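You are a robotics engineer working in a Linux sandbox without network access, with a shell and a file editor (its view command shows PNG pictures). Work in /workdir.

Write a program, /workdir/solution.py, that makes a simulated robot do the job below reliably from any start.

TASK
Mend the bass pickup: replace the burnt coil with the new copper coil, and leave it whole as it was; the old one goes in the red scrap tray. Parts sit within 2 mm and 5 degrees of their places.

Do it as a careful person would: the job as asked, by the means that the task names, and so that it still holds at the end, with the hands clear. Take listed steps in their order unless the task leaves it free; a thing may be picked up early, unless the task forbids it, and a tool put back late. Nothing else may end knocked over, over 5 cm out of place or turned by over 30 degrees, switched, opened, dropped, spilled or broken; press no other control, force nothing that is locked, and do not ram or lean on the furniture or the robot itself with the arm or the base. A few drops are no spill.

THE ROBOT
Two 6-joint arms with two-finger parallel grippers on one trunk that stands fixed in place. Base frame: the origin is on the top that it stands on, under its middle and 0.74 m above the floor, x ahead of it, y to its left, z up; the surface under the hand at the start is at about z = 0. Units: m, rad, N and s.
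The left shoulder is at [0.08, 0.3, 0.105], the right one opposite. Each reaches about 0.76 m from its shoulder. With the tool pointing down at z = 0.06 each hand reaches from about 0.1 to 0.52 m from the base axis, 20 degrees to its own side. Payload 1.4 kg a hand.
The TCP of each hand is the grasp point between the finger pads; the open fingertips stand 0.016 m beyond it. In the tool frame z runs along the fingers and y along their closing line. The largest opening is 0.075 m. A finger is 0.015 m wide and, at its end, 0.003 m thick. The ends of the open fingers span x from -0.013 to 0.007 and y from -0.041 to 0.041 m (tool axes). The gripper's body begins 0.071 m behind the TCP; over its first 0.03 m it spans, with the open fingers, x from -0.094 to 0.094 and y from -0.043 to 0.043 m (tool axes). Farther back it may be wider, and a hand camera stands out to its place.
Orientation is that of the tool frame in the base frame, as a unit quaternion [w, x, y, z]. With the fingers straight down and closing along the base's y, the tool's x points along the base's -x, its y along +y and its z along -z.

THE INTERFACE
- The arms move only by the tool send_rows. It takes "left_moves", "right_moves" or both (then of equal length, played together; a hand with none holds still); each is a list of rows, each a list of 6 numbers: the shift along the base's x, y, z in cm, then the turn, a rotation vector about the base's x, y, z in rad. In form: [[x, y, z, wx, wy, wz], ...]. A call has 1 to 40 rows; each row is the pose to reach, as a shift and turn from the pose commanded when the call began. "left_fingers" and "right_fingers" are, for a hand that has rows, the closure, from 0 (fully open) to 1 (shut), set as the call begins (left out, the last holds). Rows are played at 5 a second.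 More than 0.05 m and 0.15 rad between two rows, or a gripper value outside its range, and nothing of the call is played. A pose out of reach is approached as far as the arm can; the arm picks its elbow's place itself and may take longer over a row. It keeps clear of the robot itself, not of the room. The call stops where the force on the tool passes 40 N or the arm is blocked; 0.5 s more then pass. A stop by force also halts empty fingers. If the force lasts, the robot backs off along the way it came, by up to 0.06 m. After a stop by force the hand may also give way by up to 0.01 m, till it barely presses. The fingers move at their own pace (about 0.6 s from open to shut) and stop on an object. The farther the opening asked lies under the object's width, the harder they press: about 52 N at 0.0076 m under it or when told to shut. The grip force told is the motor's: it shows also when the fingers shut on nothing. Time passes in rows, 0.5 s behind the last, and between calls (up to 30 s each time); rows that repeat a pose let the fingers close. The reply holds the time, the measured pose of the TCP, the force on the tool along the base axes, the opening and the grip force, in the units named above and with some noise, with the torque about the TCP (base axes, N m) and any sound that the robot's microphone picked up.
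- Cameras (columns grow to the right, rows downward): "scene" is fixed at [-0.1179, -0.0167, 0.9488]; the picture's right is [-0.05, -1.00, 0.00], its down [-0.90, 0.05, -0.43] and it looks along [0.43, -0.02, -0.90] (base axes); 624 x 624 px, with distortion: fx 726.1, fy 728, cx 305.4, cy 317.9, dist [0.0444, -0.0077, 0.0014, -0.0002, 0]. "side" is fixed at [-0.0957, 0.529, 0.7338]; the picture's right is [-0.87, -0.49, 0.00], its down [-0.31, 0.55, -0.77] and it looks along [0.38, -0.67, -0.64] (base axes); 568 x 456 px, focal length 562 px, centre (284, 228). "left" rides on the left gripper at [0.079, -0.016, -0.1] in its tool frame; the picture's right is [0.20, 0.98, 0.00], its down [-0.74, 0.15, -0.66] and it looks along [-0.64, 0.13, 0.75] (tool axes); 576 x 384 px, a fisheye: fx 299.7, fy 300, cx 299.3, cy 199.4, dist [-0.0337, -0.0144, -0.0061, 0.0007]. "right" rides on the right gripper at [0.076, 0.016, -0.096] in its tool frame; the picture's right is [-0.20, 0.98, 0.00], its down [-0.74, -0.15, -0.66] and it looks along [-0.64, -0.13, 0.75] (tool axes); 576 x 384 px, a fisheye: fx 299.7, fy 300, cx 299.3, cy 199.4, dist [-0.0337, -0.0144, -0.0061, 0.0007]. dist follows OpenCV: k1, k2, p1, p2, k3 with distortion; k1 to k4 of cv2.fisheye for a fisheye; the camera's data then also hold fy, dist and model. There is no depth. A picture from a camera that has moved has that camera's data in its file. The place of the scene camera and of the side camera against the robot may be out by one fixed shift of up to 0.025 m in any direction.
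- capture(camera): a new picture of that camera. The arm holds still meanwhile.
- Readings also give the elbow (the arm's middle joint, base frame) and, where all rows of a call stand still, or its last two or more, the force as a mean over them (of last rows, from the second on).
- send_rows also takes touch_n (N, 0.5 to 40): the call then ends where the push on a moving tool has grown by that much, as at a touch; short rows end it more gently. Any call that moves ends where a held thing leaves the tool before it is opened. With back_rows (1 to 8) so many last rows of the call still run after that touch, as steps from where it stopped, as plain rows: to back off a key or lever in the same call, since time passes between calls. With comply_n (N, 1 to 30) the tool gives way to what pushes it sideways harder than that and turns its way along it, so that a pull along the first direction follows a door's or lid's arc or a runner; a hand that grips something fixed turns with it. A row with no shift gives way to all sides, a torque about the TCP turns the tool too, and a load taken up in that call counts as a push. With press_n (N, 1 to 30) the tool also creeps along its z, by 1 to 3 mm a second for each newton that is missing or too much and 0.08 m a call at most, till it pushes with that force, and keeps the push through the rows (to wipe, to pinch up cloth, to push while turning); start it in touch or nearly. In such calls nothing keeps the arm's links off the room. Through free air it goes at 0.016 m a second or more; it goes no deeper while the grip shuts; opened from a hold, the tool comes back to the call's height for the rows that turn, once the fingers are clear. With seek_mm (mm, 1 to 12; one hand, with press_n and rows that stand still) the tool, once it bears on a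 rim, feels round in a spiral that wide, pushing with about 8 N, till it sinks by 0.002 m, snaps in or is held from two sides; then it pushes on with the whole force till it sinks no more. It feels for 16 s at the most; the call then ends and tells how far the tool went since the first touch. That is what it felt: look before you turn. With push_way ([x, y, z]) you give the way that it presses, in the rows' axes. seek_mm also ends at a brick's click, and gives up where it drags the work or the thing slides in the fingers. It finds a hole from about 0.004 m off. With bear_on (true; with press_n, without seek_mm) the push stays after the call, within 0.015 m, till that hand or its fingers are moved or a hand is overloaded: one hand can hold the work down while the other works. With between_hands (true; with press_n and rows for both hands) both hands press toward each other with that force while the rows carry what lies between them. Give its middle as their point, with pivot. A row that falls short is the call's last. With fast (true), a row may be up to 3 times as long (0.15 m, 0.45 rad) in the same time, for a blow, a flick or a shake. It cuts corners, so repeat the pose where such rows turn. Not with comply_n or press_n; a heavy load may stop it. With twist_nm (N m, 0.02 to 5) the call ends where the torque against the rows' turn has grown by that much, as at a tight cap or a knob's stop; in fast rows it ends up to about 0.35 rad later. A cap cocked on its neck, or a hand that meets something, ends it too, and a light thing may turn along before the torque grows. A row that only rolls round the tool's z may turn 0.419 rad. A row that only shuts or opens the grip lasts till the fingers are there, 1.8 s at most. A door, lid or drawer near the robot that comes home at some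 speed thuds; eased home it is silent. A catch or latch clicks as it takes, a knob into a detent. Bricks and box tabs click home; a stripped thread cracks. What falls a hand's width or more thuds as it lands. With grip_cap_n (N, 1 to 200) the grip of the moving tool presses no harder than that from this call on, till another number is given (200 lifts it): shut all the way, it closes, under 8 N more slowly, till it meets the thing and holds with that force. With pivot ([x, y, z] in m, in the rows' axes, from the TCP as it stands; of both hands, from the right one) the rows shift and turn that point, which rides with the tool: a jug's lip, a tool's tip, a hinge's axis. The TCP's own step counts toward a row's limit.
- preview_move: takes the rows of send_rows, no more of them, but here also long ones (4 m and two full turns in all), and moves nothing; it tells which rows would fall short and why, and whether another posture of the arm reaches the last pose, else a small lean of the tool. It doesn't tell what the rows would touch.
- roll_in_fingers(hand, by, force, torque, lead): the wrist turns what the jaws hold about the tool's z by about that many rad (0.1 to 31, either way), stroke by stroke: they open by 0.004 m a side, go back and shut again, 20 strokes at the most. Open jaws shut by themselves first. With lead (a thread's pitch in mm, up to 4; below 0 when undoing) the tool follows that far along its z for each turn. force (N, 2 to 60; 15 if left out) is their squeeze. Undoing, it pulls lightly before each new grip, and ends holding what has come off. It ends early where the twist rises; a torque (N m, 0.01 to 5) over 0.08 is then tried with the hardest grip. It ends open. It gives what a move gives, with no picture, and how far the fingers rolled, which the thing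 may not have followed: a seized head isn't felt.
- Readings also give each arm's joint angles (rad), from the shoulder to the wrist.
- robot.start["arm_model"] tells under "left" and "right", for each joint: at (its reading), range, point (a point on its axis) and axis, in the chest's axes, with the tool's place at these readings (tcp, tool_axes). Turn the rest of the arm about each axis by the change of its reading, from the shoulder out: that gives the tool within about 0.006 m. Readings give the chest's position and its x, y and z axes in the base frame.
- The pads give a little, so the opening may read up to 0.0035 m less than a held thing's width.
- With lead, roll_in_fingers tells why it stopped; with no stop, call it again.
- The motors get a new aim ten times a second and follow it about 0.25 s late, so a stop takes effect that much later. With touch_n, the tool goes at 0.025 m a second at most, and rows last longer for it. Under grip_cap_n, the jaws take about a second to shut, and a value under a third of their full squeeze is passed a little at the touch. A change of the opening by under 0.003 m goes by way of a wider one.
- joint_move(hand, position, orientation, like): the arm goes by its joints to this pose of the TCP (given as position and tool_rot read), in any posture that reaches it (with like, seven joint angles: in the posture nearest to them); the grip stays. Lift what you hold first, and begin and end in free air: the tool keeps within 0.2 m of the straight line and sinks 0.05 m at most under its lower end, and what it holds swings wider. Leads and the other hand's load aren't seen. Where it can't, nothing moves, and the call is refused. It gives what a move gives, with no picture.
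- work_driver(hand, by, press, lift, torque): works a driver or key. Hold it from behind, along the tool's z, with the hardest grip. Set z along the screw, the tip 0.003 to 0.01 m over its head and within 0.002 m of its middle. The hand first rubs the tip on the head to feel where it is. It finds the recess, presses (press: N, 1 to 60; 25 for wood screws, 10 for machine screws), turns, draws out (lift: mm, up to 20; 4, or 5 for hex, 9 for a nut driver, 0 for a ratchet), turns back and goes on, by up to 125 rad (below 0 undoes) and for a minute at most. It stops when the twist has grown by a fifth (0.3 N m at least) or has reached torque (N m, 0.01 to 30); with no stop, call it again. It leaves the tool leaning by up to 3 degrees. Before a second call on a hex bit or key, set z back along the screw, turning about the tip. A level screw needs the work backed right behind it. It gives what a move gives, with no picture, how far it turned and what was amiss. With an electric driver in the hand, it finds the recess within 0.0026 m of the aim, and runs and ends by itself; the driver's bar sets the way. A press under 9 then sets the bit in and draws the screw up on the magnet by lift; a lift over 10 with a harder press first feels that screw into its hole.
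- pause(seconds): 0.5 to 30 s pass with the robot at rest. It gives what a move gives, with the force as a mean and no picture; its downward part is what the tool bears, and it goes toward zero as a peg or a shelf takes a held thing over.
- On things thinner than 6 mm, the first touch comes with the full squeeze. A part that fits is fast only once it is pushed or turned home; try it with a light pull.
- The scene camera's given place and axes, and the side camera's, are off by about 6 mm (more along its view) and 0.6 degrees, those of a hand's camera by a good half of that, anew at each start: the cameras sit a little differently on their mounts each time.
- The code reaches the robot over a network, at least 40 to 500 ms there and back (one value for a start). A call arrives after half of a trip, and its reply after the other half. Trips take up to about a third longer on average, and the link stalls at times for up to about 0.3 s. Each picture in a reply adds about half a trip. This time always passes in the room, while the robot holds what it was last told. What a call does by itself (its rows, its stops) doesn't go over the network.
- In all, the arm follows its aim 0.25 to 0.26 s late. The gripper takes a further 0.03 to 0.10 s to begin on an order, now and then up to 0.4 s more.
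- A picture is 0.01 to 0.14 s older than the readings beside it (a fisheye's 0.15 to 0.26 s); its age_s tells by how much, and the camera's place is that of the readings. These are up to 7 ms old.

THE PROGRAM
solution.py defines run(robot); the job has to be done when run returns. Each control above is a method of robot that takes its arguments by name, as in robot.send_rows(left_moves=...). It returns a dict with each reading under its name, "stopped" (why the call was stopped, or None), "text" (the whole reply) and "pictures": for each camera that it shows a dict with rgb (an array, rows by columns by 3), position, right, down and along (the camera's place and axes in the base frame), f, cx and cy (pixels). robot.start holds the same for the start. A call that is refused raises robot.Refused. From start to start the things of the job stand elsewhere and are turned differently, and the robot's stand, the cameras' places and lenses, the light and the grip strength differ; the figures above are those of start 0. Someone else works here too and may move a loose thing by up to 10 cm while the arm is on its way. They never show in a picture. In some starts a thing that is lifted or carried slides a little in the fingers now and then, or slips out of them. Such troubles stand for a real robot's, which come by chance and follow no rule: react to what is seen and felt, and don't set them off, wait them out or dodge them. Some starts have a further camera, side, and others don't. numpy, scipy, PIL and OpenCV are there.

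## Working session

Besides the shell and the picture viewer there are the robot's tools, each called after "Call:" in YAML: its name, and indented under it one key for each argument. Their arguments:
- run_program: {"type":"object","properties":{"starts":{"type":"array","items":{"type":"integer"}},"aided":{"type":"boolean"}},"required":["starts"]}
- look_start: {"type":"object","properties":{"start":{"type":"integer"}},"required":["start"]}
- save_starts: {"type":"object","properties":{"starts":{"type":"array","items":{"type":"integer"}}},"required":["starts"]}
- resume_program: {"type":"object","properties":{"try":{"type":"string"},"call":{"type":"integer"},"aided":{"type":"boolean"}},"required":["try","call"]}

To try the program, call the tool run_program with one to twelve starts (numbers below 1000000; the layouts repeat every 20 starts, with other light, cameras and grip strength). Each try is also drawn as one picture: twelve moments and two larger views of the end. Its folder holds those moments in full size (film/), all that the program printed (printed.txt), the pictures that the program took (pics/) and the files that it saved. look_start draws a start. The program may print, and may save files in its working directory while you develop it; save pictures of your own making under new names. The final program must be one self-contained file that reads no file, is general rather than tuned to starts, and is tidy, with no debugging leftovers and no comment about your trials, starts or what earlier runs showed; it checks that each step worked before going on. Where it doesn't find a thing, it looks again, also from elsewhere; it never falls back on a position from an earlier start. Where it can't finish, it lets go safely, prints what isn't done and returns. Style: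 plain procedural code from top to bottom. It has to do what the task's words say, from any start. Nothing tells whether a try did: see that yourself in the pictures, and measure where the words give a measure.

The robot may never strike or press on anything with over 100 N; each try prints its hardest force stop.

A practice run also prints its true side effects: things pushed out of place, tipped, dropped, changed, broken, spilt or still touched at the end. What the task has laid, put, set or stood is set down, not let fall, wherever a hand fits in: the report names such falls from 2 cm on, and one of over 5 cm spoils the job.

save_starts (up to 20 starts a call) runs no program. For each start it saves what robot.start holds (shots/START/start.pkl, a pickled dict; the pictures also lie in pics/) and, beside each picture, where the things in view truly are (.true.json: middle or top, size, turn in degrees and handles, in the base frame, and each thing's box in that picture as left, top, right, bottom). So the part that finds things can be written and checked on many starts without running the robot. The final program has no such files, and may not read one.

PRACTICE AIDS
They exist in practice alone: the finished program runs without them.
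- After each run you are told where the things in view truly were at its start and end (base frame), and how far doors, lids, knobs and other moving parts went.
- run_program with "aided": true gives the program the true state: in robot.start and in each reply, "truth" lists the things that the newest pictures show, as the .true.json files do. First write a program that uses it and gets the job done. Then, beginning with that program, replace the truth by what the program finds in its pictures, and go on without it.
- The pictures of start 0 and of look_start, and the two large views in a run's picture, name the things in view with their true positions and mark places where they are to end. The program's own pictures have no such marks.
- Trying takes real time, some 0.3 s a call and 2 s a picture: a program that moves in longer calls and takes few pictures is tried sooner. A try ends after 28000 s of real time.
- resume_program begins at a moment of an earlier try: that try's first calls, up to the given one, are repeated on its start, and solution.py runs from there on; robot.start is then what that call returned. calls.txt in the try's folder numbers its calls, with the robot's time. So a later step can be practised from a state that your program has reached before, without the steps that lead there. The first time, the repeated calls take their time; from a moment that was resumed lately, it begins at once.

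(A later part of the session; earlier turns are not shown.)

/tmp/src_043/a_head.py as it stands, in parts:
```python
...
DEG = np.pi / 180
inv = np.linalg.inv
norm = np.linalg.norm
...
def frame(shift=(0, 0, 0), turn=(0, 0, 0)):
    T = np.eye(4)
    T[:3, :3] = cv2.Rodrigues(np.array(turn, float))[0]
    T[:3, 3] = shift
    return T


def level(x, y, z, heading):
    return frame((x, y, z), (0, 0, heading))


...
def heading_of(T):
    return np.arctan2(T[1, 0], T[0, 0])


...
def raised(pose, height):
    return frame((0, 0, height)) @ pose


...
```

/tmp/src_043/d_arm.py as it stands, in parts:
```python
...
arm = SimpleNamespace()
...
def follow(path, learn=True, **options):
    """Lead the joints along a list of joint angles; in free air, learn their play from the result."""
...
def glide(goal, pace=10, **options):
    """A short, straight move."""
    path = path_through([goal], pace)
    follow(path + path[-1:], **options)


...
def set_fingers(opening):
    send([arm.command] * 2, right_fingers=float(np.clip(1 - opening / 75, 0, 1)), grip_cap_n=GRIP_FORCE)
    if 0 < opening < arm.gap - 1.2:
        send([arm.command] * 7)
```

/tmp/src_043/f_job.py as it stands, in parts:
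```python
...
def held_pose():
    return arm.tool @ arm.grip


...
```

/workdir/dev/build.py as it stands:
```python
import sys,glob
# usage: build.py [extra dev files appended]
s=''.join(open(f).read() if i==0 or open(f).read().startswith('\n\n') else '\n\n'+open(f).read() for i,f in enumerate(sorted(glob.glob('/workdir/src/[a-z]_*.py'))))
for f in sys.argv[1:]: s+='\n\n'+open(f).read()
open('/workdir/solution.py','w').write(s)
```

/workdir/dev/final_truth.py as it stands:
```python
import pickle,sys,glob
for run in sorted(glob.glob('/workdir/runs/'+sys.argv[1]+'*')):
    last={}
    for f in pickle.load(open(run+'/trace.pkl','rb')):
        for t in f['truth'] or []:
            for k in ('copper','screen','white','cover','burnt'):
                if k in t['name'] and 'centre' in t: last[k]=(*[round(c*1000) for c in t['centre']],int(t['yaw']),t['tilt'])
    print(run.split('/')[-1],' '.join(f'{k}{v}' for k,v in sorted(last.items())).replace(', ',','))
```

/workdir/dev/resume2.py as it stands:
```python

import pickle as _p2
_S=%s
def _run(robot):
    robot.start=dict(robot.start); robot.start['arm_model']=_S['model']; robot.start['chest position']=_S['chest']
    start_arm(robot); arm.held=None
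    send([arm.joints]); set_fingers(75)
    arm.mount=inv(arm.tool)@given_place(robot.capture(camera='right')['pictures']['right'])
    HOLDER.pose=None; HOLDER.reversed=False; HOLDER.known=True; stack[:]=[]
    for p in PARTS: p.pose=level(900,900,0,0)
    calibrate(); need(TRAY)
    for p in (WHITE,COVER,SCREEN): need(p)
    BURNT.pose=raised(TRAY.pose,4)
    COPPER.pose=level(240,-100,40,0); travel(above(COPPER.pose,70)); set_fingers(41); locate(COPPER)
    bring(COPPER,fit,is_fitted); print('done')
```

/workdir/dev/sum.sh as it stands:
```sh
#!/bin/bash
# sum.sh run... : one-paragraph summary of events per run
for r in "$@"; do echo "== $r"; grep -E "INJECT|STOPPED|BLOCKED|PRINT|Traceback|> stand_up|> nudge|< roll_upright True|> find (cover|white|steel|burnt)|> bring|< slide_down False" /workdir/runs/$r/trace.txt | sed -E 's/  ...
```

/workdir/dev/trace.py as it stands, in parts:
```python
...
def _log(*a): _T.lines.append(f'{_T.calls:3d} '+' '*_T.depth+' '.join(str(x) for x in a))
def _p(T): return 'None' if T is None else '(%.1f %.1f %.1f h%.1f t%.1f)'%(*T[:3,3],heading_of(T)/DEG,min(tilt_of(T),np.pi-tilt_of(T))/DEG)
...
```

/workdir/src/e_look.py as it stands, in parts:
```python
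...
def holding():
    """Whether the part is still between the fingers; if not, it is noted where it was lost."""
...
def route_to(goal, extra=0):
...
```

```bash
cd /workdir && cat > dev/inject2.py <<'EOF'

# dev only: own drops at random points of the normal routes, to test recoveries
_travel0=travel
_I=SimpleNamespace(rng=None,left={})
def travel(goal):
    part=arm.held
    if part is not None and not part.toppled and not part.pinched and part.name in _I.left and norm(goal[:2,3]-arm.tool[:2,3])>40:
        _I.left[part.name]-=1
        if _I.left[part.name]==0:
            route=route_to(goal); k=max(2,int(len(route)*_I.rng.uniform(0.2,0.8)))
            follow(route[:k])
            if not holding(): return False
            roll=_I.rng.uniform(-14,14)*DEG
            glide(raised(held_pose(),3)@frame(turn=(roll,_I.rng.uniform(-4,4)*DEG,_I.rng.uniform(-10,10)*DEG))@inv(arm.grip))
            p=held_pose(); _log('INJECT',part.name,_p(p))
            set_fingers(60); glide(raised(arm.tool,15)); set_fingers(0)
            part.pose,arm.held=level(*(p[:3,3]+[*_I.rng.uniform(-25,25,2),0]),heading_of(p)),None
            return False
    return _travel0(goal)
_run1=run
def run(robot):
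    _I.rng=np.random.default_rng(int(robot.start['pictures']['scene']['rgb'][::40,::40].sum()))
    for name in _I.rng.permutation(['cover','white coil','steel screen','copper coil','burnt coil'])[:3]:
        _I.left[name]=1 if name in('copper coil','burnt coil') else int(_I.rng.integers(1,3))
    _run1(robot)
EOF
python3 dev/build.py dev/trace.py dev/inject2.py
```

```text
(no output)
```

Call:
run_program:
  starts: [170,171,172,173,174,175,176,177,178,179]
  aided: true

```text
start 170: the program ran to its end; ended at 593 s after 321 calls; force stops 0; side effects: none; picture: runs/047_start170/film.png
truly, at the start (base frame, m): copper coil middle [0.158, -0.023, 0.006], turned -109.0 degrees; white taped coil middle [0.269, -0.115, 0.044], turned -90.0 degrees; blue pickup cover middle [0.269, -0.115, 0.039], turned -90.0 degrees; scrap top [0.284, -0.275, 0.004], turned 0.0 degrees; valve shield middle [0.379, 0.275, 0.03], turned -90.0 degrees; valve shield middle [0.439, 0.275, 0.03], turned -90.0 degrees; valve shield middle [0.379, 0.219, 0.03], turned -90.0 degrees; green pilot jewel middle [0.319, 0.275, 0.009], turned -90.0 degrees; valve shield middle [0.379, 0.163, 0.03], turned -90.0 degrees; red scrap tray middle [0.284, -0.275, 0.013], turned 0.0 degrees; pointer knob middle [0.259, 0.275, 0.008], turned -100.0 degrees; red fuse cap middle [0.319, 0.163, 0.01], turned -90.0 degrees; pointer knob middle [0.259, 0.219, 0.008], turned -145.0 degrees; red patch plug middle [0.31, -0.422, 0.007], turned -90.0 degrees; pointer knob middle [0.259, 0.163, 0.008], turned -60.0 degrees; pointer knob middle [0.199, 0.275, 0.008], turned -70.0 degrees
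truly, at the end (base frame, m): copper coil middle [0.269, -0.115, 0.031], turned -90.0 degrees; white taped coil middle [0.269, -0.115, 0.044], turned -90.0 degrees; blue pickup cover middle [0.269, -0.115, 0.039], turned -90.0 degrees; burnt coil middle [0.281, -0.278, 0.014], turned -180.0 degrees; scrap top [0.284, -0.277, 0.004], turned 0.0 degrees; valve shield middle [0.379, 0.275, 0.03], turned -90.0 degrees; valve shield middle [0.439, 0.275, 0.03], turned -90.0 degrees; valve shield middle [0.379, 0.219, 0.03], turned -90.0 degrees; green pilot jewel middle [0.319, 0.275, 0.009], turned -90.0 degrees; valve shield middle [0.379, 0.163, 0.03], turned -90.0 degrees; pointer knob middle [0.259, 0.275, 0.008], turned -100.0 degrees; red scrap tray middle [0.284, -0.277, 0.013], turned 0.0 degrees; red fuse cap middle [0.319, 0.163, 0.01], turned -90.0 degrees; pointer knob middle [0.259, 0.219, 0.008], turned -145.0 degrees; red patch plug middle [0.31, -0.422, 0.007], turned -90.0 degrees; pointer knob middle [0.259, 0.163, 0.008], turned -60.0 degrees
The pickup is mended and the burnt coil is in the scrap tray.

start 171: the program ran to its end; ended at 1193 s after 552 calls; force stops 0; side effects: none; picture: runs/047_start171/film.png
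truly, at the start (base frame, m): copper coil middle [0.372, -0.041, 0.006], turned 55.0 degrees; white taped coil middle [0.269, -0.115, 0.044], turned -90.0 degrees; blue pickup cover middle [0.269, -0.115, 0.039], turned -90.0 degrees; scrap top [0.177, -0.107, 0.004], turned 92.0 degrees; valve shield middle [0.379, 0.275, 0.03], turned -90.0 degrees; valve shield middle [0.439, 0.275, 0.03], turned -90.0 degrees; valve shield middle [0.379, 0.219, 0.03], turned -90.0 degrees; green pilot jewel middle [0.319, 0.275, 0.009], turned -90.0 degrees; valve shield middle [0.379, 0.163, 0.03], turned -90.0 degrees; pointer knob middle [0.259, 0.275, 0.008], turned -100.0 degrees; red fuse cap middle [0.319, 0.163, 0.01], turned -90.0 degrees; pointer knob middle [0.259, 0.219, 0.008], turned -145.0 degrees; red patch plug middle [0.31, -0.422, 0.007], turned -90.0 degrees; pointer knob middle [0.259, 0.163, 0.008], turned -60.0 degrees; pointer knob middle [0.199, 0.275, 0.008], turned -70.0 degrees; red patch plug middle [0.31, -0.464, 0.007], turned -90.0 degrees
truly, at the end (base frame, m): copper coil middle [0.269, -0.115, 0.031], turned -90.0 degrees; steel screen middle [0.158, -0.085, 0.008], turned -81.0 degrees; white taped coil middle [0.173, 0.026, 0.007], turned -90.0 degrees; blue pickup cover middle [0.37, -0.141, 0.014], turned -90.0 degrees; burnt coil middle [0.179, -0.123, 0.014], turned -112.0 degrees; scrap top [0.177, -0.107, 0.004], turned 92.0 degrees; valve shield middle [0.379, 0.275, 0.03], turned -90.0 degrees; valve shield middle [0.439, 0.275, 0.03], turned -90.0 degrees; valve shield middle [0.379, 0.219, 0.03], turned -90.0 degrees; green pilot jewel middle [0.319, 0.275, 0.009], turned -90.0 degrees; valve shield middle [0.379, 0.163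, 0.03], turned -90.0 degrees; pointer knob middle [0.259, 0.275, 0.008], turned -100.0 degrees; red fuse cap middle [0.319, 0.163, 0.01], turned -90.0 degrees; pointer knob middle [0.259, 0.219, 0.008], turned -145.0 degrees; red patch plug middle [0.31, -0.422, 0.007], turned -90.0 degrees; pointer knob middle [0.259, 0.163, 0.008], turned -60.0 degrees
Stopped: the steel screen could not be brought to its place. Not done: fit the steel screen, fit the white coil, fit the cover, see that the burnt coil is still in the tray.

start 172: the program ran to its end; ended at 721 s after 316 calls; force stops 0; side effects: none; picture: runs/047_start172/film.png
truly, at the start (base frame, m): copper coil middle [0.188, -0.081, 0.006], turned -163.0 degrees; white taped coil middle [0.319, -0.115, 0.044], turned -90.0 degrees; blue pickup cover middle [0.319, -0.115, 0.039], turned -90.0 degrees; scrap top [0.334, -0.275, 0.004], turned 0.0 degrees; valve shield middle [0.429, 0.219, 0.03], turned -90.0 degrees; valve shield middle [0.429, 0.163, 0.03], turned -90.0 degrees; valve shield middle [0.429, 0.275, 0.03], turned -90.0 degrees; red scrap tray middle [0.334, -0.275, 0.013], turned 0.0 degrees; red fuse cap middle [0.369, 0.163, 0.01], turned -90.0 degrees; green pilot jewel middle [0.369, 0.275, 0.009], turned -90.0 degrees; pointer knob middle [0.309, 0.219, 0.008], turned -145.0 degrees; valve shield middle [0.489, 0.275, 0.03], turned -90.0 degrees; pointer knob middle [0.309, 0.163, 0.008], turned -60.0 degrees; pointer knob middle [0.309, 0.275, 0.008], turned -100.0 degrees; red patch plug middle [0.36, -0.422, 0.007], turned -90.0 degrees; pointer knob middle [0.249, 0.219, 0.008], turned -125.0 degrees
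truly, at the end (base frame, m): copper coil middle [0.319, -0.115, 0.031], turned -90.0 degrees; white taped coil middle [0.319, -0.115, 0.044], turned -90.0 degrees; blue pickup cover middle [0.319, -0.115, 0.039], turned -90.0 degrees; burnt coil middle [0.331, -0.276, 0.014], turned -180.0 degrees; scrap top [0.334, -0.276, 0.004], turned 0.0 degrees; valve shield middle [0.429, 0.219, 0.03], turned -90.0 degrees; valve shield middle [0.429, 0.163, 0.03], turned -90.0 degrees; valve shield middle [0.429, 0.275, 0.03], turned -90.0 degrees; red fuse cap middle [0.369, 0.163, 0.01], turned -90.0 degrees; green pilot jewel middle [0.369, 0.275, 0.009], turned -90.0 degrees; pointer knob middle [0.309, 0.219, 0.008], turned -145.0 degrees; valve shield middle [0.489, 0.275, 0.03], turned -90.0 degrees; red scrap tray middle [0.334, -0.276, 0.013], turned 0.0 degrees; pointer knob middle [0.309, 0.163, 0.008], turned -60.0 degrees; pointer knob middle [0.309, 0.275, 0.008], turned -100.0 degrees; pointer knob middle [0.249, 0.219, 0.008], turned -125.0 degrees
The pickup is mended and the burnt coil is in the scrap tray.

start 173: the program ran to its end; ended at 972 s after 476 calls; force stops 0; side effects: none; picture: runs/047_start173/film.png
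truly, at the start (base frame, m): copper coil middle [0.156, -0.081, 0.006], turned 130.0 degrees; blue pickup cover middle [0.269, -0.115, 0.039], turned -90.0 degrees; scrap top [0.284, -0.275, 0.004], turned 0.0 degrees; valve shield middle [0.379, 0.275, 0.03], turned -90.0 degrees; valve shield middle [0.439, 0.275, 0.03], turned -90.0 degrees; valve shield middle [0.379, 0.219, 0.03], turned -90.0 degrees; green pilot jewel middle [0.319, 0.275, 0.009], turned -90.0 degrees; valve shield middle [0.379, 0.163, 0.03], turned -90.0 degrees; red scrap tray middle [0.284, -0.275, 0.013], turned 0.0 degrees; pointer knob middle [0.259, 0.275, 0.008], turned -100.0 degrees; red fuse cap middle [0.319, 0.163, 0.01], turned -90.0 degrees; pointer knob middle [0.259, 0.219, 0.008], turned -145.0 degrees; red patch plug middle [0.31, -0.422, 0.007], turned -90.0 degrees; pointer knob middle [0.259, 0.163, 0.008], turned -60.0 degrees; pointer knob middle [0.199, 0.275, 0.008], turned -70.0 degrees; red patch plug middle [0.31, -0.464, 0.007], turned -90.0 degrees
truly, at the end (base frame, m): copper coil middle [0.269, -0.115, 0.031], turned -90.0 degrees; white taped coil middle [0.269, -0.115, 0.044], turned -90.0 degrees; blue pickup cover middle [0.269, -0.115, 0.039], turned -90.0 degrees; burnt coil middle [0.28, -0.281, 0.014], turned 178.0 degrees; scrap top [0.285, -0.281, 0.004], turned -2.0 degrees; valve shield middle [0.379, 0.275, 0.03], turned -90.0 degrees; valve shield middle [0.439, 0.275, 0.03], turned -90.0 degrees; valve shield middle [0.379, 0.219, 0.03], turned -90.0 degrees; green pilot jewel middle [0.319, 0.275, 0.009], turned -90.0 degrees; valve shield middle [0.379, 0.163, 0.03], turned -90.0 degrees; pointer knob middle [0.259, 0.275, 0.008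], turned -100.0 degrees; red scrap tray middle [0.285, -0.281, 0.013], turned -2.0 degrees; red fuse cap middle [0.319, 0.163, 0.01], turned -90.0 degrees; pointer knob middle [0.259, 0.219, 0.008], turned -145.0 degrees; red patch plug middle [0.31, -0.422, 0.007], turned -90.0 degrees; pointer knob middle [0.259, 0.163, 0.008], turned -60.0 degrees
The steel screen is not in the fingers.
The steel screen is not in the fingers.
The steel screen is not in the fingers.
The steel screen is not in the fingers.
The steel screen is not in the fingers.
The steel screen is not in the fingers.
The steel screen is not in the fingers.
The steel screen is not in the fingers.
The steel screen is not in the fingers.
The pickup is mended and the burnt coil is in the scrap tray.

start 174: the program ran to its end; ended at 620 s after 280 calls; force stops 0; side effects: none; picture: runs/047_start174/film.png
truly, at the start (base frame, m): copper coil middle [0.217, 0.049, 0.006], turned -112.0 degrees; blue pickup cover middle [0.269, -0.115, 0.039], turned -90.0 degrees; scrap top [0.284, -0.275, 0.004], turned 0.0 degrees; valve shield middle [0.379, 0.275, 0.03], turned -90.0 degrees; valve shield middle [0.439, 0.275, 0.03], turned -90.0 degrees; valve shield middle [0.379, 0.219, 0.03], turned -90.0 degrees; green pilot jewel middle [0.319, 0.275, 0.009], turned -90.0 degrees; valve shield middle [0.379, 0.163, 0.03], turned -90.0 degrees; red scrap tray middle [0.284, -0.275, 0.013], turned 0.0 degrees; pointer knob middle [0.259, 0.275, 0.008], turned -100.0 degrees; red fuse cap middle [0.319, 0.163, 0.01], turned -90.0 degrees; pointer knob middle [0.259, 0.219, 0.008], turned -145.0 degrees; red patch plug middle [0.31, -0.422, 0.007], turned -90.0 degrees;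 pickup leaflet middle [0.509, -0.124, 0.133], turned -92.0 degrees; pointer knob middle [0.259, 0.163, 0.008], turned -60.0 degrees; pointer knob middle [0.199, 0.275, 0.008], turned -70.0 degrees
truly, at the end (base frame, m): copper coil middle [0.269, -0.115, 0.031], turned -90.0 degrees; blue pickup cover middle [0.269, -0.115, 0.039], turned -90.0 degrees; burnt coil middle [0.284, -0.277, 0.01], turned 180.0 degrees; scrap top [0.284, -0.275, 0.004], turned 0.0 degrees; valve shield middle [0.379, 0.275, 0.03], turned -90.0 degrees; valve shield middle [0.439, 0.275, 0.03], turned -90.0 degrees; valve shield middle [0.379, 0.219, 0.03], turned -90.0 degrees; green pilot jewel middle [0.319, 0.275, 0.009], turned -90.0 degrees; valve shield middle [0.379, 0.163, 0.03], turned -90.0 degrees; pointer knob middle [0.259, 0.275, 0.008], turned -100.0 degrees; red fuse cap middle [0.319, 0.163, 0.01], turned -90.0 degrees; red scrap tray middle [0.284, -0.275, 0.013], turned 0.0 degrees; pointer knob middle [0.259, 0.219, 0.008], turned -145.0 degrees; pickup leaflet middle [0.509, -0.124, 0.133], turned -92.0 degrees; red patch plug middle [0.31, -0.422, 0.007], turned -90.0 degrees; pointer knob middle [0.259, 0.163, 0.008], turned -60.0 degrees
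The pickup is mended and the burnt coil is in the scrap tray.

start 175: the program ran to its end; ended at 686 s after 290 calls; force stops 0; side effects: none; picture: runs/047_start175/film.png
truly, at the start (base frame, m): copper coil middle [0.394, -0.101, 0.006], turned -54.0 degrees; white taped coil middle [0.269, -0.115, 0.044], turned -90.0 degrees; blue pickup cover middle [0.269, -0.115, 0.039], turned -90.0 degrees; scrap top [0.284, -0.275, 0.004], turned 0.0 degrees; valve shield middle [0.379, 0.275, 0.03], turned -90.0 degrees; valve shield middle [0.439, 0.275, 0.03], turned -90.0 degrees; valve shield middle [0.379, 0.219, 0.03], turned -90.0 degrees; green pilot jewel middle [0.319, 0.275, 0.009], turned -90.0 degrees; valve shield middle [0.379, 0.163, 0.03], turned -90.0 degrees; red scrap tray middle [0.284, -0.275, 0.013], turned 0.0 degrees; pointer knob middle [0.259, 0.275, 0.008], turned -100.0 degrees; red fuse cap middle [0.319, 0.163, 0.01], turned -90.0 degrees; pointer knob middle [0.259, 0.219, 0.008], turned -145.0 degrees; red patch plug middle [0.31, -0.422, 0.007], turned -90.0 degrees; pointer knob middle [0.259, 0.163, 0.008], turned -60.0 degrees; pointer knob middle [0.199, 0.275, 0.008], turned -70.0 degrees
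truly, at the end (base frame, m): copper coil middle [0.269, -0.115, 0.03], turned -90.0 degrees; white taped coil middle [0.268, -0.115, 0.044], turned -90.0 degrees; blue pickup cover middle [0.269, -0.115, 0.039], turned -90.0 degrees; burnt coil middle [0.282, -0.275, 0.01], turned 180.0 degrees; scrap top [0.284, -0.275, 0.004], turned 0.0 degrees; valve shield middle [0.379, 0.275, 0.03], turned -90.0 degrees; valve shield middle [0.439, 0.275, 0.03], turned -90.0 degrees; valve shield middle [0.379, 0.219, 0.03], turned -90.0 degrees; green pilot jewel middle [0.319, 0.275, 0.009], turned -90.0 degrees; valve shield middle [0.379, 0.163, 0.03], turned -90.0 degrees; pointer knob middle [0.259, 0.275, 0.008], turned -100.0 degrees; red fuse cap middle [0.319, 0.163, 0.01], turned -90.0 degrees; red scrap tray middle [0.284, -0.275, 0.013], turned 0.0 degrees; pointer knob middle [0.259, 0.219, 0.008], turned -145.0 degrees; red patch plug middle [0.31, -0.422, 0.007], turned -90.0 degrees; pointer knob middle [0.259, 0.163, 0.008], turned -60.0 degrees
The pickup is mended and the burnt coil is in the scrap tray.

start 176: the program ran to its end; ended at 842 s after 465 calls; force stops 0; side effects: none; picture: runs/047_start176/film.png
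truly, at the start (base frame, m): copper coil middle [0.148, -0.08, 0.006], turned -112.0 degrees; white taped coil middle [0.319, -0.165, 0.044], turned -90.0 degrees; blue pickup cover middle [0.319, -0.165, 0.039], turned -90.0 degrees; scrap top [0.334, -0.325, 0.004], turned 0.0 degrees; red scrap tray middle [0.334, -0.325, 0.013], turned 0.0 degrees; valve shield middle [0.429, 0.225, 0.03], turned -90.0 degrees; green pilot jewel middle [0.369, 0.225, 0.009], turned -90.0 degrees; valve shield middle [0.489, 0.225, 0.03], turned -90.0 degrees; valve shield middle [0.429, 0.169, 0.03], turned -90.0 degrees; pointer knob middle [0.309, 0.225, 0.008], turned -100.0 degrees; amplifier chassis middle [0.334, 0.45, 0.063], turned -90.0 degrees; pointer knob middle [0.309, 0.169, 0.008], turned -145.0 degrees; pointer knob middle [0.249, 0.225, 0.008], turned -70.0 degrees; valve shield middle [0.429, 0.113, 0.03], turned -90.0 degrees; red patch plug middle [0.36, -0.472, 0.007], turned -90.0 degrees; red fuse cap middle [0.369, 0.113, 0.01], turned -90.0 degrees
truly, at the end (base frame, m): copper coil middle [0.319, -0.165, 0.031], turned -90.0 degrees; steel screen middle [0.37, -0.186, 0.004], turned -93.0 degrees; white taped coil middle [0.216, -0.166, 0.007], turned -90.0 degrees; blue pickup cover middle [0.441, -0.1, 0.014], turned -61.0 degrees; burnt coil middle [0.332, -0.326, 0.01], turned -180.0 degrees; scrap top [0.334, -0.325, 0.004], turned 0.0 degrees; valve shield middle [0.429, 0.225, 0.03], turned -90.0 degrees; green pilot jewel middle [0.369, 0.225, 0.009], turned -90.0 degrees; red scrap tray middle [0.334, -0.325, 0.013], turned 0.0 degrees; valve shield middle [0.489, 0.225, 0.03], turned -90.0 degrees; valve shield middle [0.429, 0.169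, 0.03], turned -90.0 degrees; pointer knob middle [0.309, 0.225, 0.008], turned -100.0 degrees; amplifier chassis middle [0.334, 0.45, 0.063], turned -90.0 degrees; pointer knob middle [0.309, 0.169, 0.008], turned -145.0 degrees; pointer knob middle [0.249, 0.225, 0.008], turned -70.0 degrees; valve shield middle [0.429, 0.113, 0.03], turned -90.0 degrees
The steel screen is not in the fingers.
Stopped: the steel screen could not be brought to its place. Not done: fit the steel screen, fit the white coil, fit the cover, see that the burnt coil is still in the tray.

start 177: the program ran to its end; ended at 511 s after 282 calls; force stops 0; side effects: none; picture: runs/047_start177/film.png
truly, at the start (base frame, m): copper coil middle [0.204, 0.038, 0.006], turned -77.0 degrees; white taped coil middle [0.269, -0.115, 0.044], turned -90.0 degrees; blue pickup cover middle [0.269, -0.115, 0.039], turned -90.0 degrees; scrap top [0.284, -0.275, 0.004], turned 0.0 degrees; valve shield middle [0.379, 0.275, 0.03], turned -90.0 degrees; valve shield middle [0.439, 0.275, 0.03], turned -90.0 degrees; valve shield middle [0.379, 0.219, 0.03], turned -90.0 degrees; green pilot jewel middle [0.319, 0.275, 0.009], turned -90.0 degrees; valve shield middle [0.379, 0.163, 0.03], turned -90.0 degrees; red scrap tray middle [0.284, -0.275, 0.013], turned 0.0 degrees; pointer knob middle [0.259, 0.275, 0.008], turned -100.0 degrees; red fuse cap middle [0.319, 0.163, 0.01], turned -90.0 degrees; pointer knob middle [0.259, 0.219, 0.008], turned -145.0 degrees; red patch plug middle [0.31, -0.422, 0.007], turned -90.0 degrees; pointer knob middle [0.259, 0.163, 0.008], turned -60.0 degrees; pointer knob middle [0.199, 0.275, 0.008], turned -70.0 degrees
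truly, at the end (base frame, m): copper coil middle [0.269, -0.115, 0.03], turned -90.0 degrees; white taped coil middle [0.269, -0.115, 0.044], turned -90.0 degrees; blue pickup cover middle [0.269, -0.115, 0.039], turned -90.0 degrees; burnt coil middle [0.282, -0.275, 0.01], turned -180.0 degrees; scrap top [0.284, -0.275, 0.004], turned 0.0 degrees; valve shield middle [0.379, 0.275, 0.03], turned -90.0 degrees; valve shield middle [0.439, 0.275, 0.03], turned -90.0 degrees; valve shield middle [0.379, 0.219, 0.03], turned -90.0 degrees; green pilot jewel middle [0.319, 0.275, 0.009], turned -90.0 degrees; valve shield middle [0.379, 0.163, 0.03], turned -90.0 degrees; pointer knob middle [0.259, 0.275, 0.008], turned -100.0 degrees; red scrap tray middle [0.284, -0.275, 0.013], turned 0.0 degrees; red fuse cap middle [0.319, 0.163, 0.01], turned -90.0 degrees; pointer knob middle [0.259, 0.219, 0.008], turned -145.0 degrees; red patch plug middle [0.31, -0.422, 0.007], turned -90.0 degrees; pointer knob middle [0.259, 0.163, 0.008], turned -60.0 degrees
The pickup is mended and the burnt coil is in the scrap tray.

start 178: the program ran to its end; ended at 570 s after 319 calls; force stops 0; side effects: none; picture: runs/047_start178/film.png
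truly, at the start (base frame, m): copper coil middle [0.127, 0.014, 0.006], turned -128.0 degrees; white taped coil middle [0.269, -0.115, 0.044], turned -90.0 degrees; blue pickup cover middle [0.269, -0.115, 0.039], turned -90.0 degrees; scrap top [0.284, -0.275, 0.004], turned 0.0 degrees; valve shield middle [0.379, 0.275, 0.03], turned -90.0 degrees; valve shield middle [0.439, 0.275, 0.03], turned -90.0 degrees; valve shield middle [0.379, 0.219, 0.03], turned -90.0 degrees; green pilot jewel middle [0.319, 0.275, 0.009], turned -90.0 degrees; valve shield middle [0.379, 0.163, 0.03], turned -90.0 degrees; red scrap tray middle [0.284, -0.275, 0.013], turned 0.0 degrees; pointer knob middle [0.259, 0.275, 0.008], turned -100.0 degrees; red fuse cap middle [0.319, 0.163, 0.01], turned -90.0 degrees; pointer knob middle [0.259, 0.219, 0.008], turned -145.0 degrees; red patch plug middle [0.31, -0.422, 0.007], turned -90.0 degrees; pointer knob middle [0.259, 0.163, 0.008], turned -60.0 degrees; pointer knob middle [0.199, 0.275, 0.008], turned -70.0 degrees
truly, at the end (base frame, m): copper coil middle [0.269, -0.115, 0.031], turned -90.0 degrees; white taped coil middle [0.269, -0.115, 0.044], turned -90.0 degrees; blue pickup cover middle [0.269, -0.115, 0.039], turned -90.0 degrees; burnt coil middle [0.281, -0.277, 0.01], turned 180.0 degrees; scrap top [0.284, -0.275, 0.004], turned 0.0 degrees; valve shield middle [0.379, 0.275, 0.03], turned -90.0 degrees; valve shield middle [0.439, 0.275, 0.03], turned -90.0 degrees; valve shield middle [0.379, 0.219, 0.03], turned -90.0 degrees; green pilot jewel middle [0.319, 0.275, 0.009], turned -90.0 degrees; valve shield middle [0.379, 0.163, 0.03], turned -90.0 degrees; pointer knob middle [0.259, 0.275, 0.008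], turned -100.0 degrees; red fuse cap middle [0.319, 0.163, 0.01], turned -90.0 degrees; pointer knob middle [0.259, 0.219, 0.008], turned -145.0 degrees; red scrap tray middle [0.284, -0.275, 0.013], turned 0.0 degrees; pointer knob middle [0.259, 0.163, 0.008], turned -60.0 degrees; red patch plug middle [0.31, -0.422, 0.007], turned -90.0 degrees
The pickup is mended and the burnt coil is in the scrap tray.

start 179: the program ran to its end; ended at 902 s after 430 calls; force stops 0; side effects: none; picture: runs/047_start179/film.png
truly, at the start (base frame, m): copper coil middle [0.217, -0.125, 0.006], turned 109.0 degrees; white taped coil middle [0.319, -0.115, 0.044], turned -90.0 degrees; blue pickup cover middle [0.319, -0.115, 0.039], turned -90.0 degrees; scrap top [0.334, -0.275, 0.004], turned 0.0 degrees; valve shield middle [0.429, 0.219, 0.03], turned -90.0 degrees; valve shield middle [0.429, 0.275, 0.03], turned -90.0 degrees; valve shield middle [0.429, 0.163, 0.03], turned -90.0 degrees; red fuse cap middle [0.369, 0.163, 0.01], turned -90.0 degrees; green pilot jewel middle [0.369, 0.275, 0.009], turned -90.0 degrees; red scrap tray middle [0.334, -0.275, 0.013], turned 0.0 degrees; pointer knob middle [0.309, 0.219, 0.008], turned -145.0 degrees; valve shield middle [0.489, 0.275, 0.03], turned -90.0 degrees; pointer knob middle [0.309, 0.275, 0.008], turned -100.0 degrees; pointer knob middle [0.309, 0.163, 0.008], turned -60.0 degrees; red patch plug middle [0.36, -0.422, 0.007], turned -90.0 degrees; pointer knob middle [0.249, 0.219, 0.008], turned -125.0 degrees
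truly, at the end (base frame, m): copper coil middle [0.319, -0.115, 0.03], turned -90.0 degrees; white taped coil middle [0.319, -0.115, 0.044], turned -90.0 degrees; blue pickup cover middle [0.319, -0.115, 0.039], turned 90.0 degrees; burnt coil middle [0.331, -0.276, 0.01], turned 179.0 degrees; scrap top [0.334, -0.275, 0.004], turned 0.0 degrees; valve shield middle [0.429, 0.219, 0.03], turned -90.0 degrees; valve shield middle [0.429, 0.275, 0.03], turned -90.0 degrees; valve shield middle [0.429, 0.163, 0.03], turned -90.0 degrees; red fuse cap middle [0.369, 0.163, 0.01], turned -90.0 degrees; green pilot jewel middle [0.369, 0.275, 0.009], turned -90.0 degrees; pointer knob middle [0.309, 0.219, 0.008], turned -145.0 degrees; valve shield middle [0.489, 0.275, 0.03], turned -90.0 degrees; pointer knob middle [0.309, 0.275, 0.008], turned -100.0 degrees; pointer knob middle [0.309, 0.163, 0.008], turned -60.0 degrees; red scrap tray middle [0.334, -0.275, 0.013], turned 0.0 degrees; pointer knob middle [0.249, 0.219, 0.008], turned -125.0 degrees
The pickup is mended and the burnt coil is in the scrap tray.
```

```bash
cd /workdir; python3 dev/build.py; python3 dev/final_truth.py 047; grep -h INJECT runs/047_start17{1,3,6,9}/trace.txt | cut -c1-100; dev/sum.sh 047_start171 047_start173 047_start176 047_start179 | cut -c1-1100
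```

```text
047_start170 burnt(281,-278,14,-180,90) copper(269,-115,31,-90,0) cover(269,-115,39,-90,0) screen(269,-115,40,-90,0) white(269,-115,44,-90,180)
047_start171 burnt(179,-123,14,-112,28) copper(269,-115,31,-90,0) cover(370,-141,14,-90,0) screen(158,-85,8,-81,0) white(173,26,7,-90,180)
047_start172 burnt(331,-276,14,-180,90) copper(319,-115,31,-90,0) cover(319,-115,39,-90,0) screen(319,-115,40,-90,0) white(319,-115,44,-90,180)
047_start173 burnt(280,-281,14,178,90) copper(269,-115,31,-90,0) cover(269,-115,39,-90,0) screen(269,-115,40,90,0) white(269,-115,44,-90,180)
047_start174 burnt(284,-277,10,180,0) copper(269,-115,31,-90,0) cover(269,-115,39,-90,0) screen(269,-115,40,90,0) white(269,-115,44,-90,180)
047_start175 burnt(282,-275,10,180,0) copper(269,-115,30,-90,180) cover(269,-115,39,-90,0) screen(269,-115,40,-90,0) white(268,-115,44,-90,0)
047_start176 burnt(332,-326,10,-180,0) copper(319,-165,31,-90,0) cover(441,-100,14,-61,0) screen(370,-186,4,-93,180) white(216,-166,7,-90,0)
047_start177 burnt(282,-275,10,-180,180) copper(269,-115,30,-90,0) cover(269,-115,39,-90,0) screen(269,-115,40,-90,0) white(269,-115,44,-90,180)
047_start178 burnt(281,-277,10,180,0) copper(269,-115,31,-90,180) cover(269,-115,39,-90,0) screen(269,-115,40,-90,0) white(269,-115,44,-90,0)
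047_start179 burnt(331,-276,10,179,0) copper(319,-115,30,-90,0) cover(319,-115,39,90,0) screen(319,-115,39,-90,0) white(319,-115,44,-90,0)
 50   INJECT white coil (274.4 -116.5 61.8 h-88.5 t13.0)
 91   INJECT steel screen (214.1 -88.5 70.5 h-90.5 t0.3)
109   INJECT burnt coil (182.4 -135.6 48.0 h-88.2 t2.6)
 48    INJECT white coil (241.7 -71.7 51.9 h-94.4 t12.4)
 65   INJECT steel screen (273.5 -2.3 66.5 h-82.9 t7.6)
 84   INJECT burnt coil (270.0 -183.9 65.2 h-134.1 t7.2)
 34    INJECT cover (344.8 -167.9 57.9 h-81.8 t11.8)
170   INJECT copper coil (152.5 -82.8 44.8 h-115.8 t9.6)
228   INJECT steel screen (372.6 -183.3 52.5 h-98.2 t13.4)
 77   INJECT burnt coil (336.9 -220.5 51.2 h-156.8 t9.7)
133   INJECT copper coil (298.7 -114.5 64.0 h-157.3 t2.7)
321   INJECT cover (429.1 -96.1 26.5 h98.2 t5.7)
== 047_start171
23 cover park | 40 white park | 50 INJECT white (274.4 -116.5 61.8 h-88. | 78 screen park | 91 INJECT screen (214.1 -88.5 70.5 h-90. | 98 burnt scrap | 109 INJECT burnt (182.4 -135.6 48.0 h-88 | 116 copper fit | 160 screen fit | 166 > find screen | (x12) 550 PRINT Stopped: the screen could not  | 
== 047_start173
21 cover park | 37 white park | 48 INJECT white (241.7 -71.7 51.9 h-94.4 | 55 screen park | 65 INJECT screen (273.5 -2.3 66.5 h-82.9 | 74 burnt scrap | 84 INJECT burnt (270.0 -183.9 65.2 h-134 | 117 copper fit | 139 screen fit | 148 PRINT The screen is not in the finge | (x2) 182 < slide_down False | (x4) 273 PRINT The screen is not in the finge | (x4) 317 STOPPED the held thing left the tool | 317 PRINT The screen is not in the finge | (x2) 352 < slide_down False | (x4) 382 STOPPED the held thing left the tool | 382 PRINT The screen is not in the finge | 412 white fit | 418 > find white | 444 cover fit | 469 burnt scrap | 474 PRINT The pickup is mended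 and the b | 
== 047_start176
23 cover park | 34 INJECT cover (344.8 -167.9 57.9 h-81. | 41 > stand_up cover [ 309.21 -163.06 25. | 72 < roll_upright True | 80 > stand_up cover [ 309.21 -163.06 25. | 104 < roll_upright True | 106 white park | 123 screen park | 138 burnt scrap | 155 copper fit | 170 INJECT copper (152.5 -82.8 44.8 h-11 | 215 screen fit | 228 INJECT screen (372.6 -183.3 52.5 h-9 | 315 PRINT The screen is not in the finge | 463 PRINT Stopped: the screen could not  | 
== 047_start179
19 cover park | 34 white park | 50 screen park | 66 burnt scrap | 77 INJECT burnt (336.9 -220.5 51.2 h-156 | 90 > nudge burnt | 120 copper fit | 133 INJECT copper (298.7 -114.5 64.0 h-1 | 193 screen fit | 230 white fit | 254 cover fit | 267 BLOCKED | 273 STOPPED the arm was blocked; the com | 287 > find cover | 321 INJECT cover (429.1 -96.1 26.5 h98.2 | 332 > stand_up cover [458.69 -89.89 -2.1 | 357 < roll_upright True | 365 > stand_up cover [458.69 -89.89 -2.1 | 385 < roll_upright True | 425 burnt scrap | 428 PRINT The pickup is mended and the b | 
```

```bash
cd /workdir && wc -l src/*.py solution.py && ls
```

```text
    76 src/a_head.py
   180 src/b_shapes.py
   252 src/c_vision.py
   172 src/d_arm.py
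   404 src/e_look.py
   428 src/f_job.py
  1516 solution.py
  3028 total
dev
pics
runs
shots
solution.py
src
start0
```

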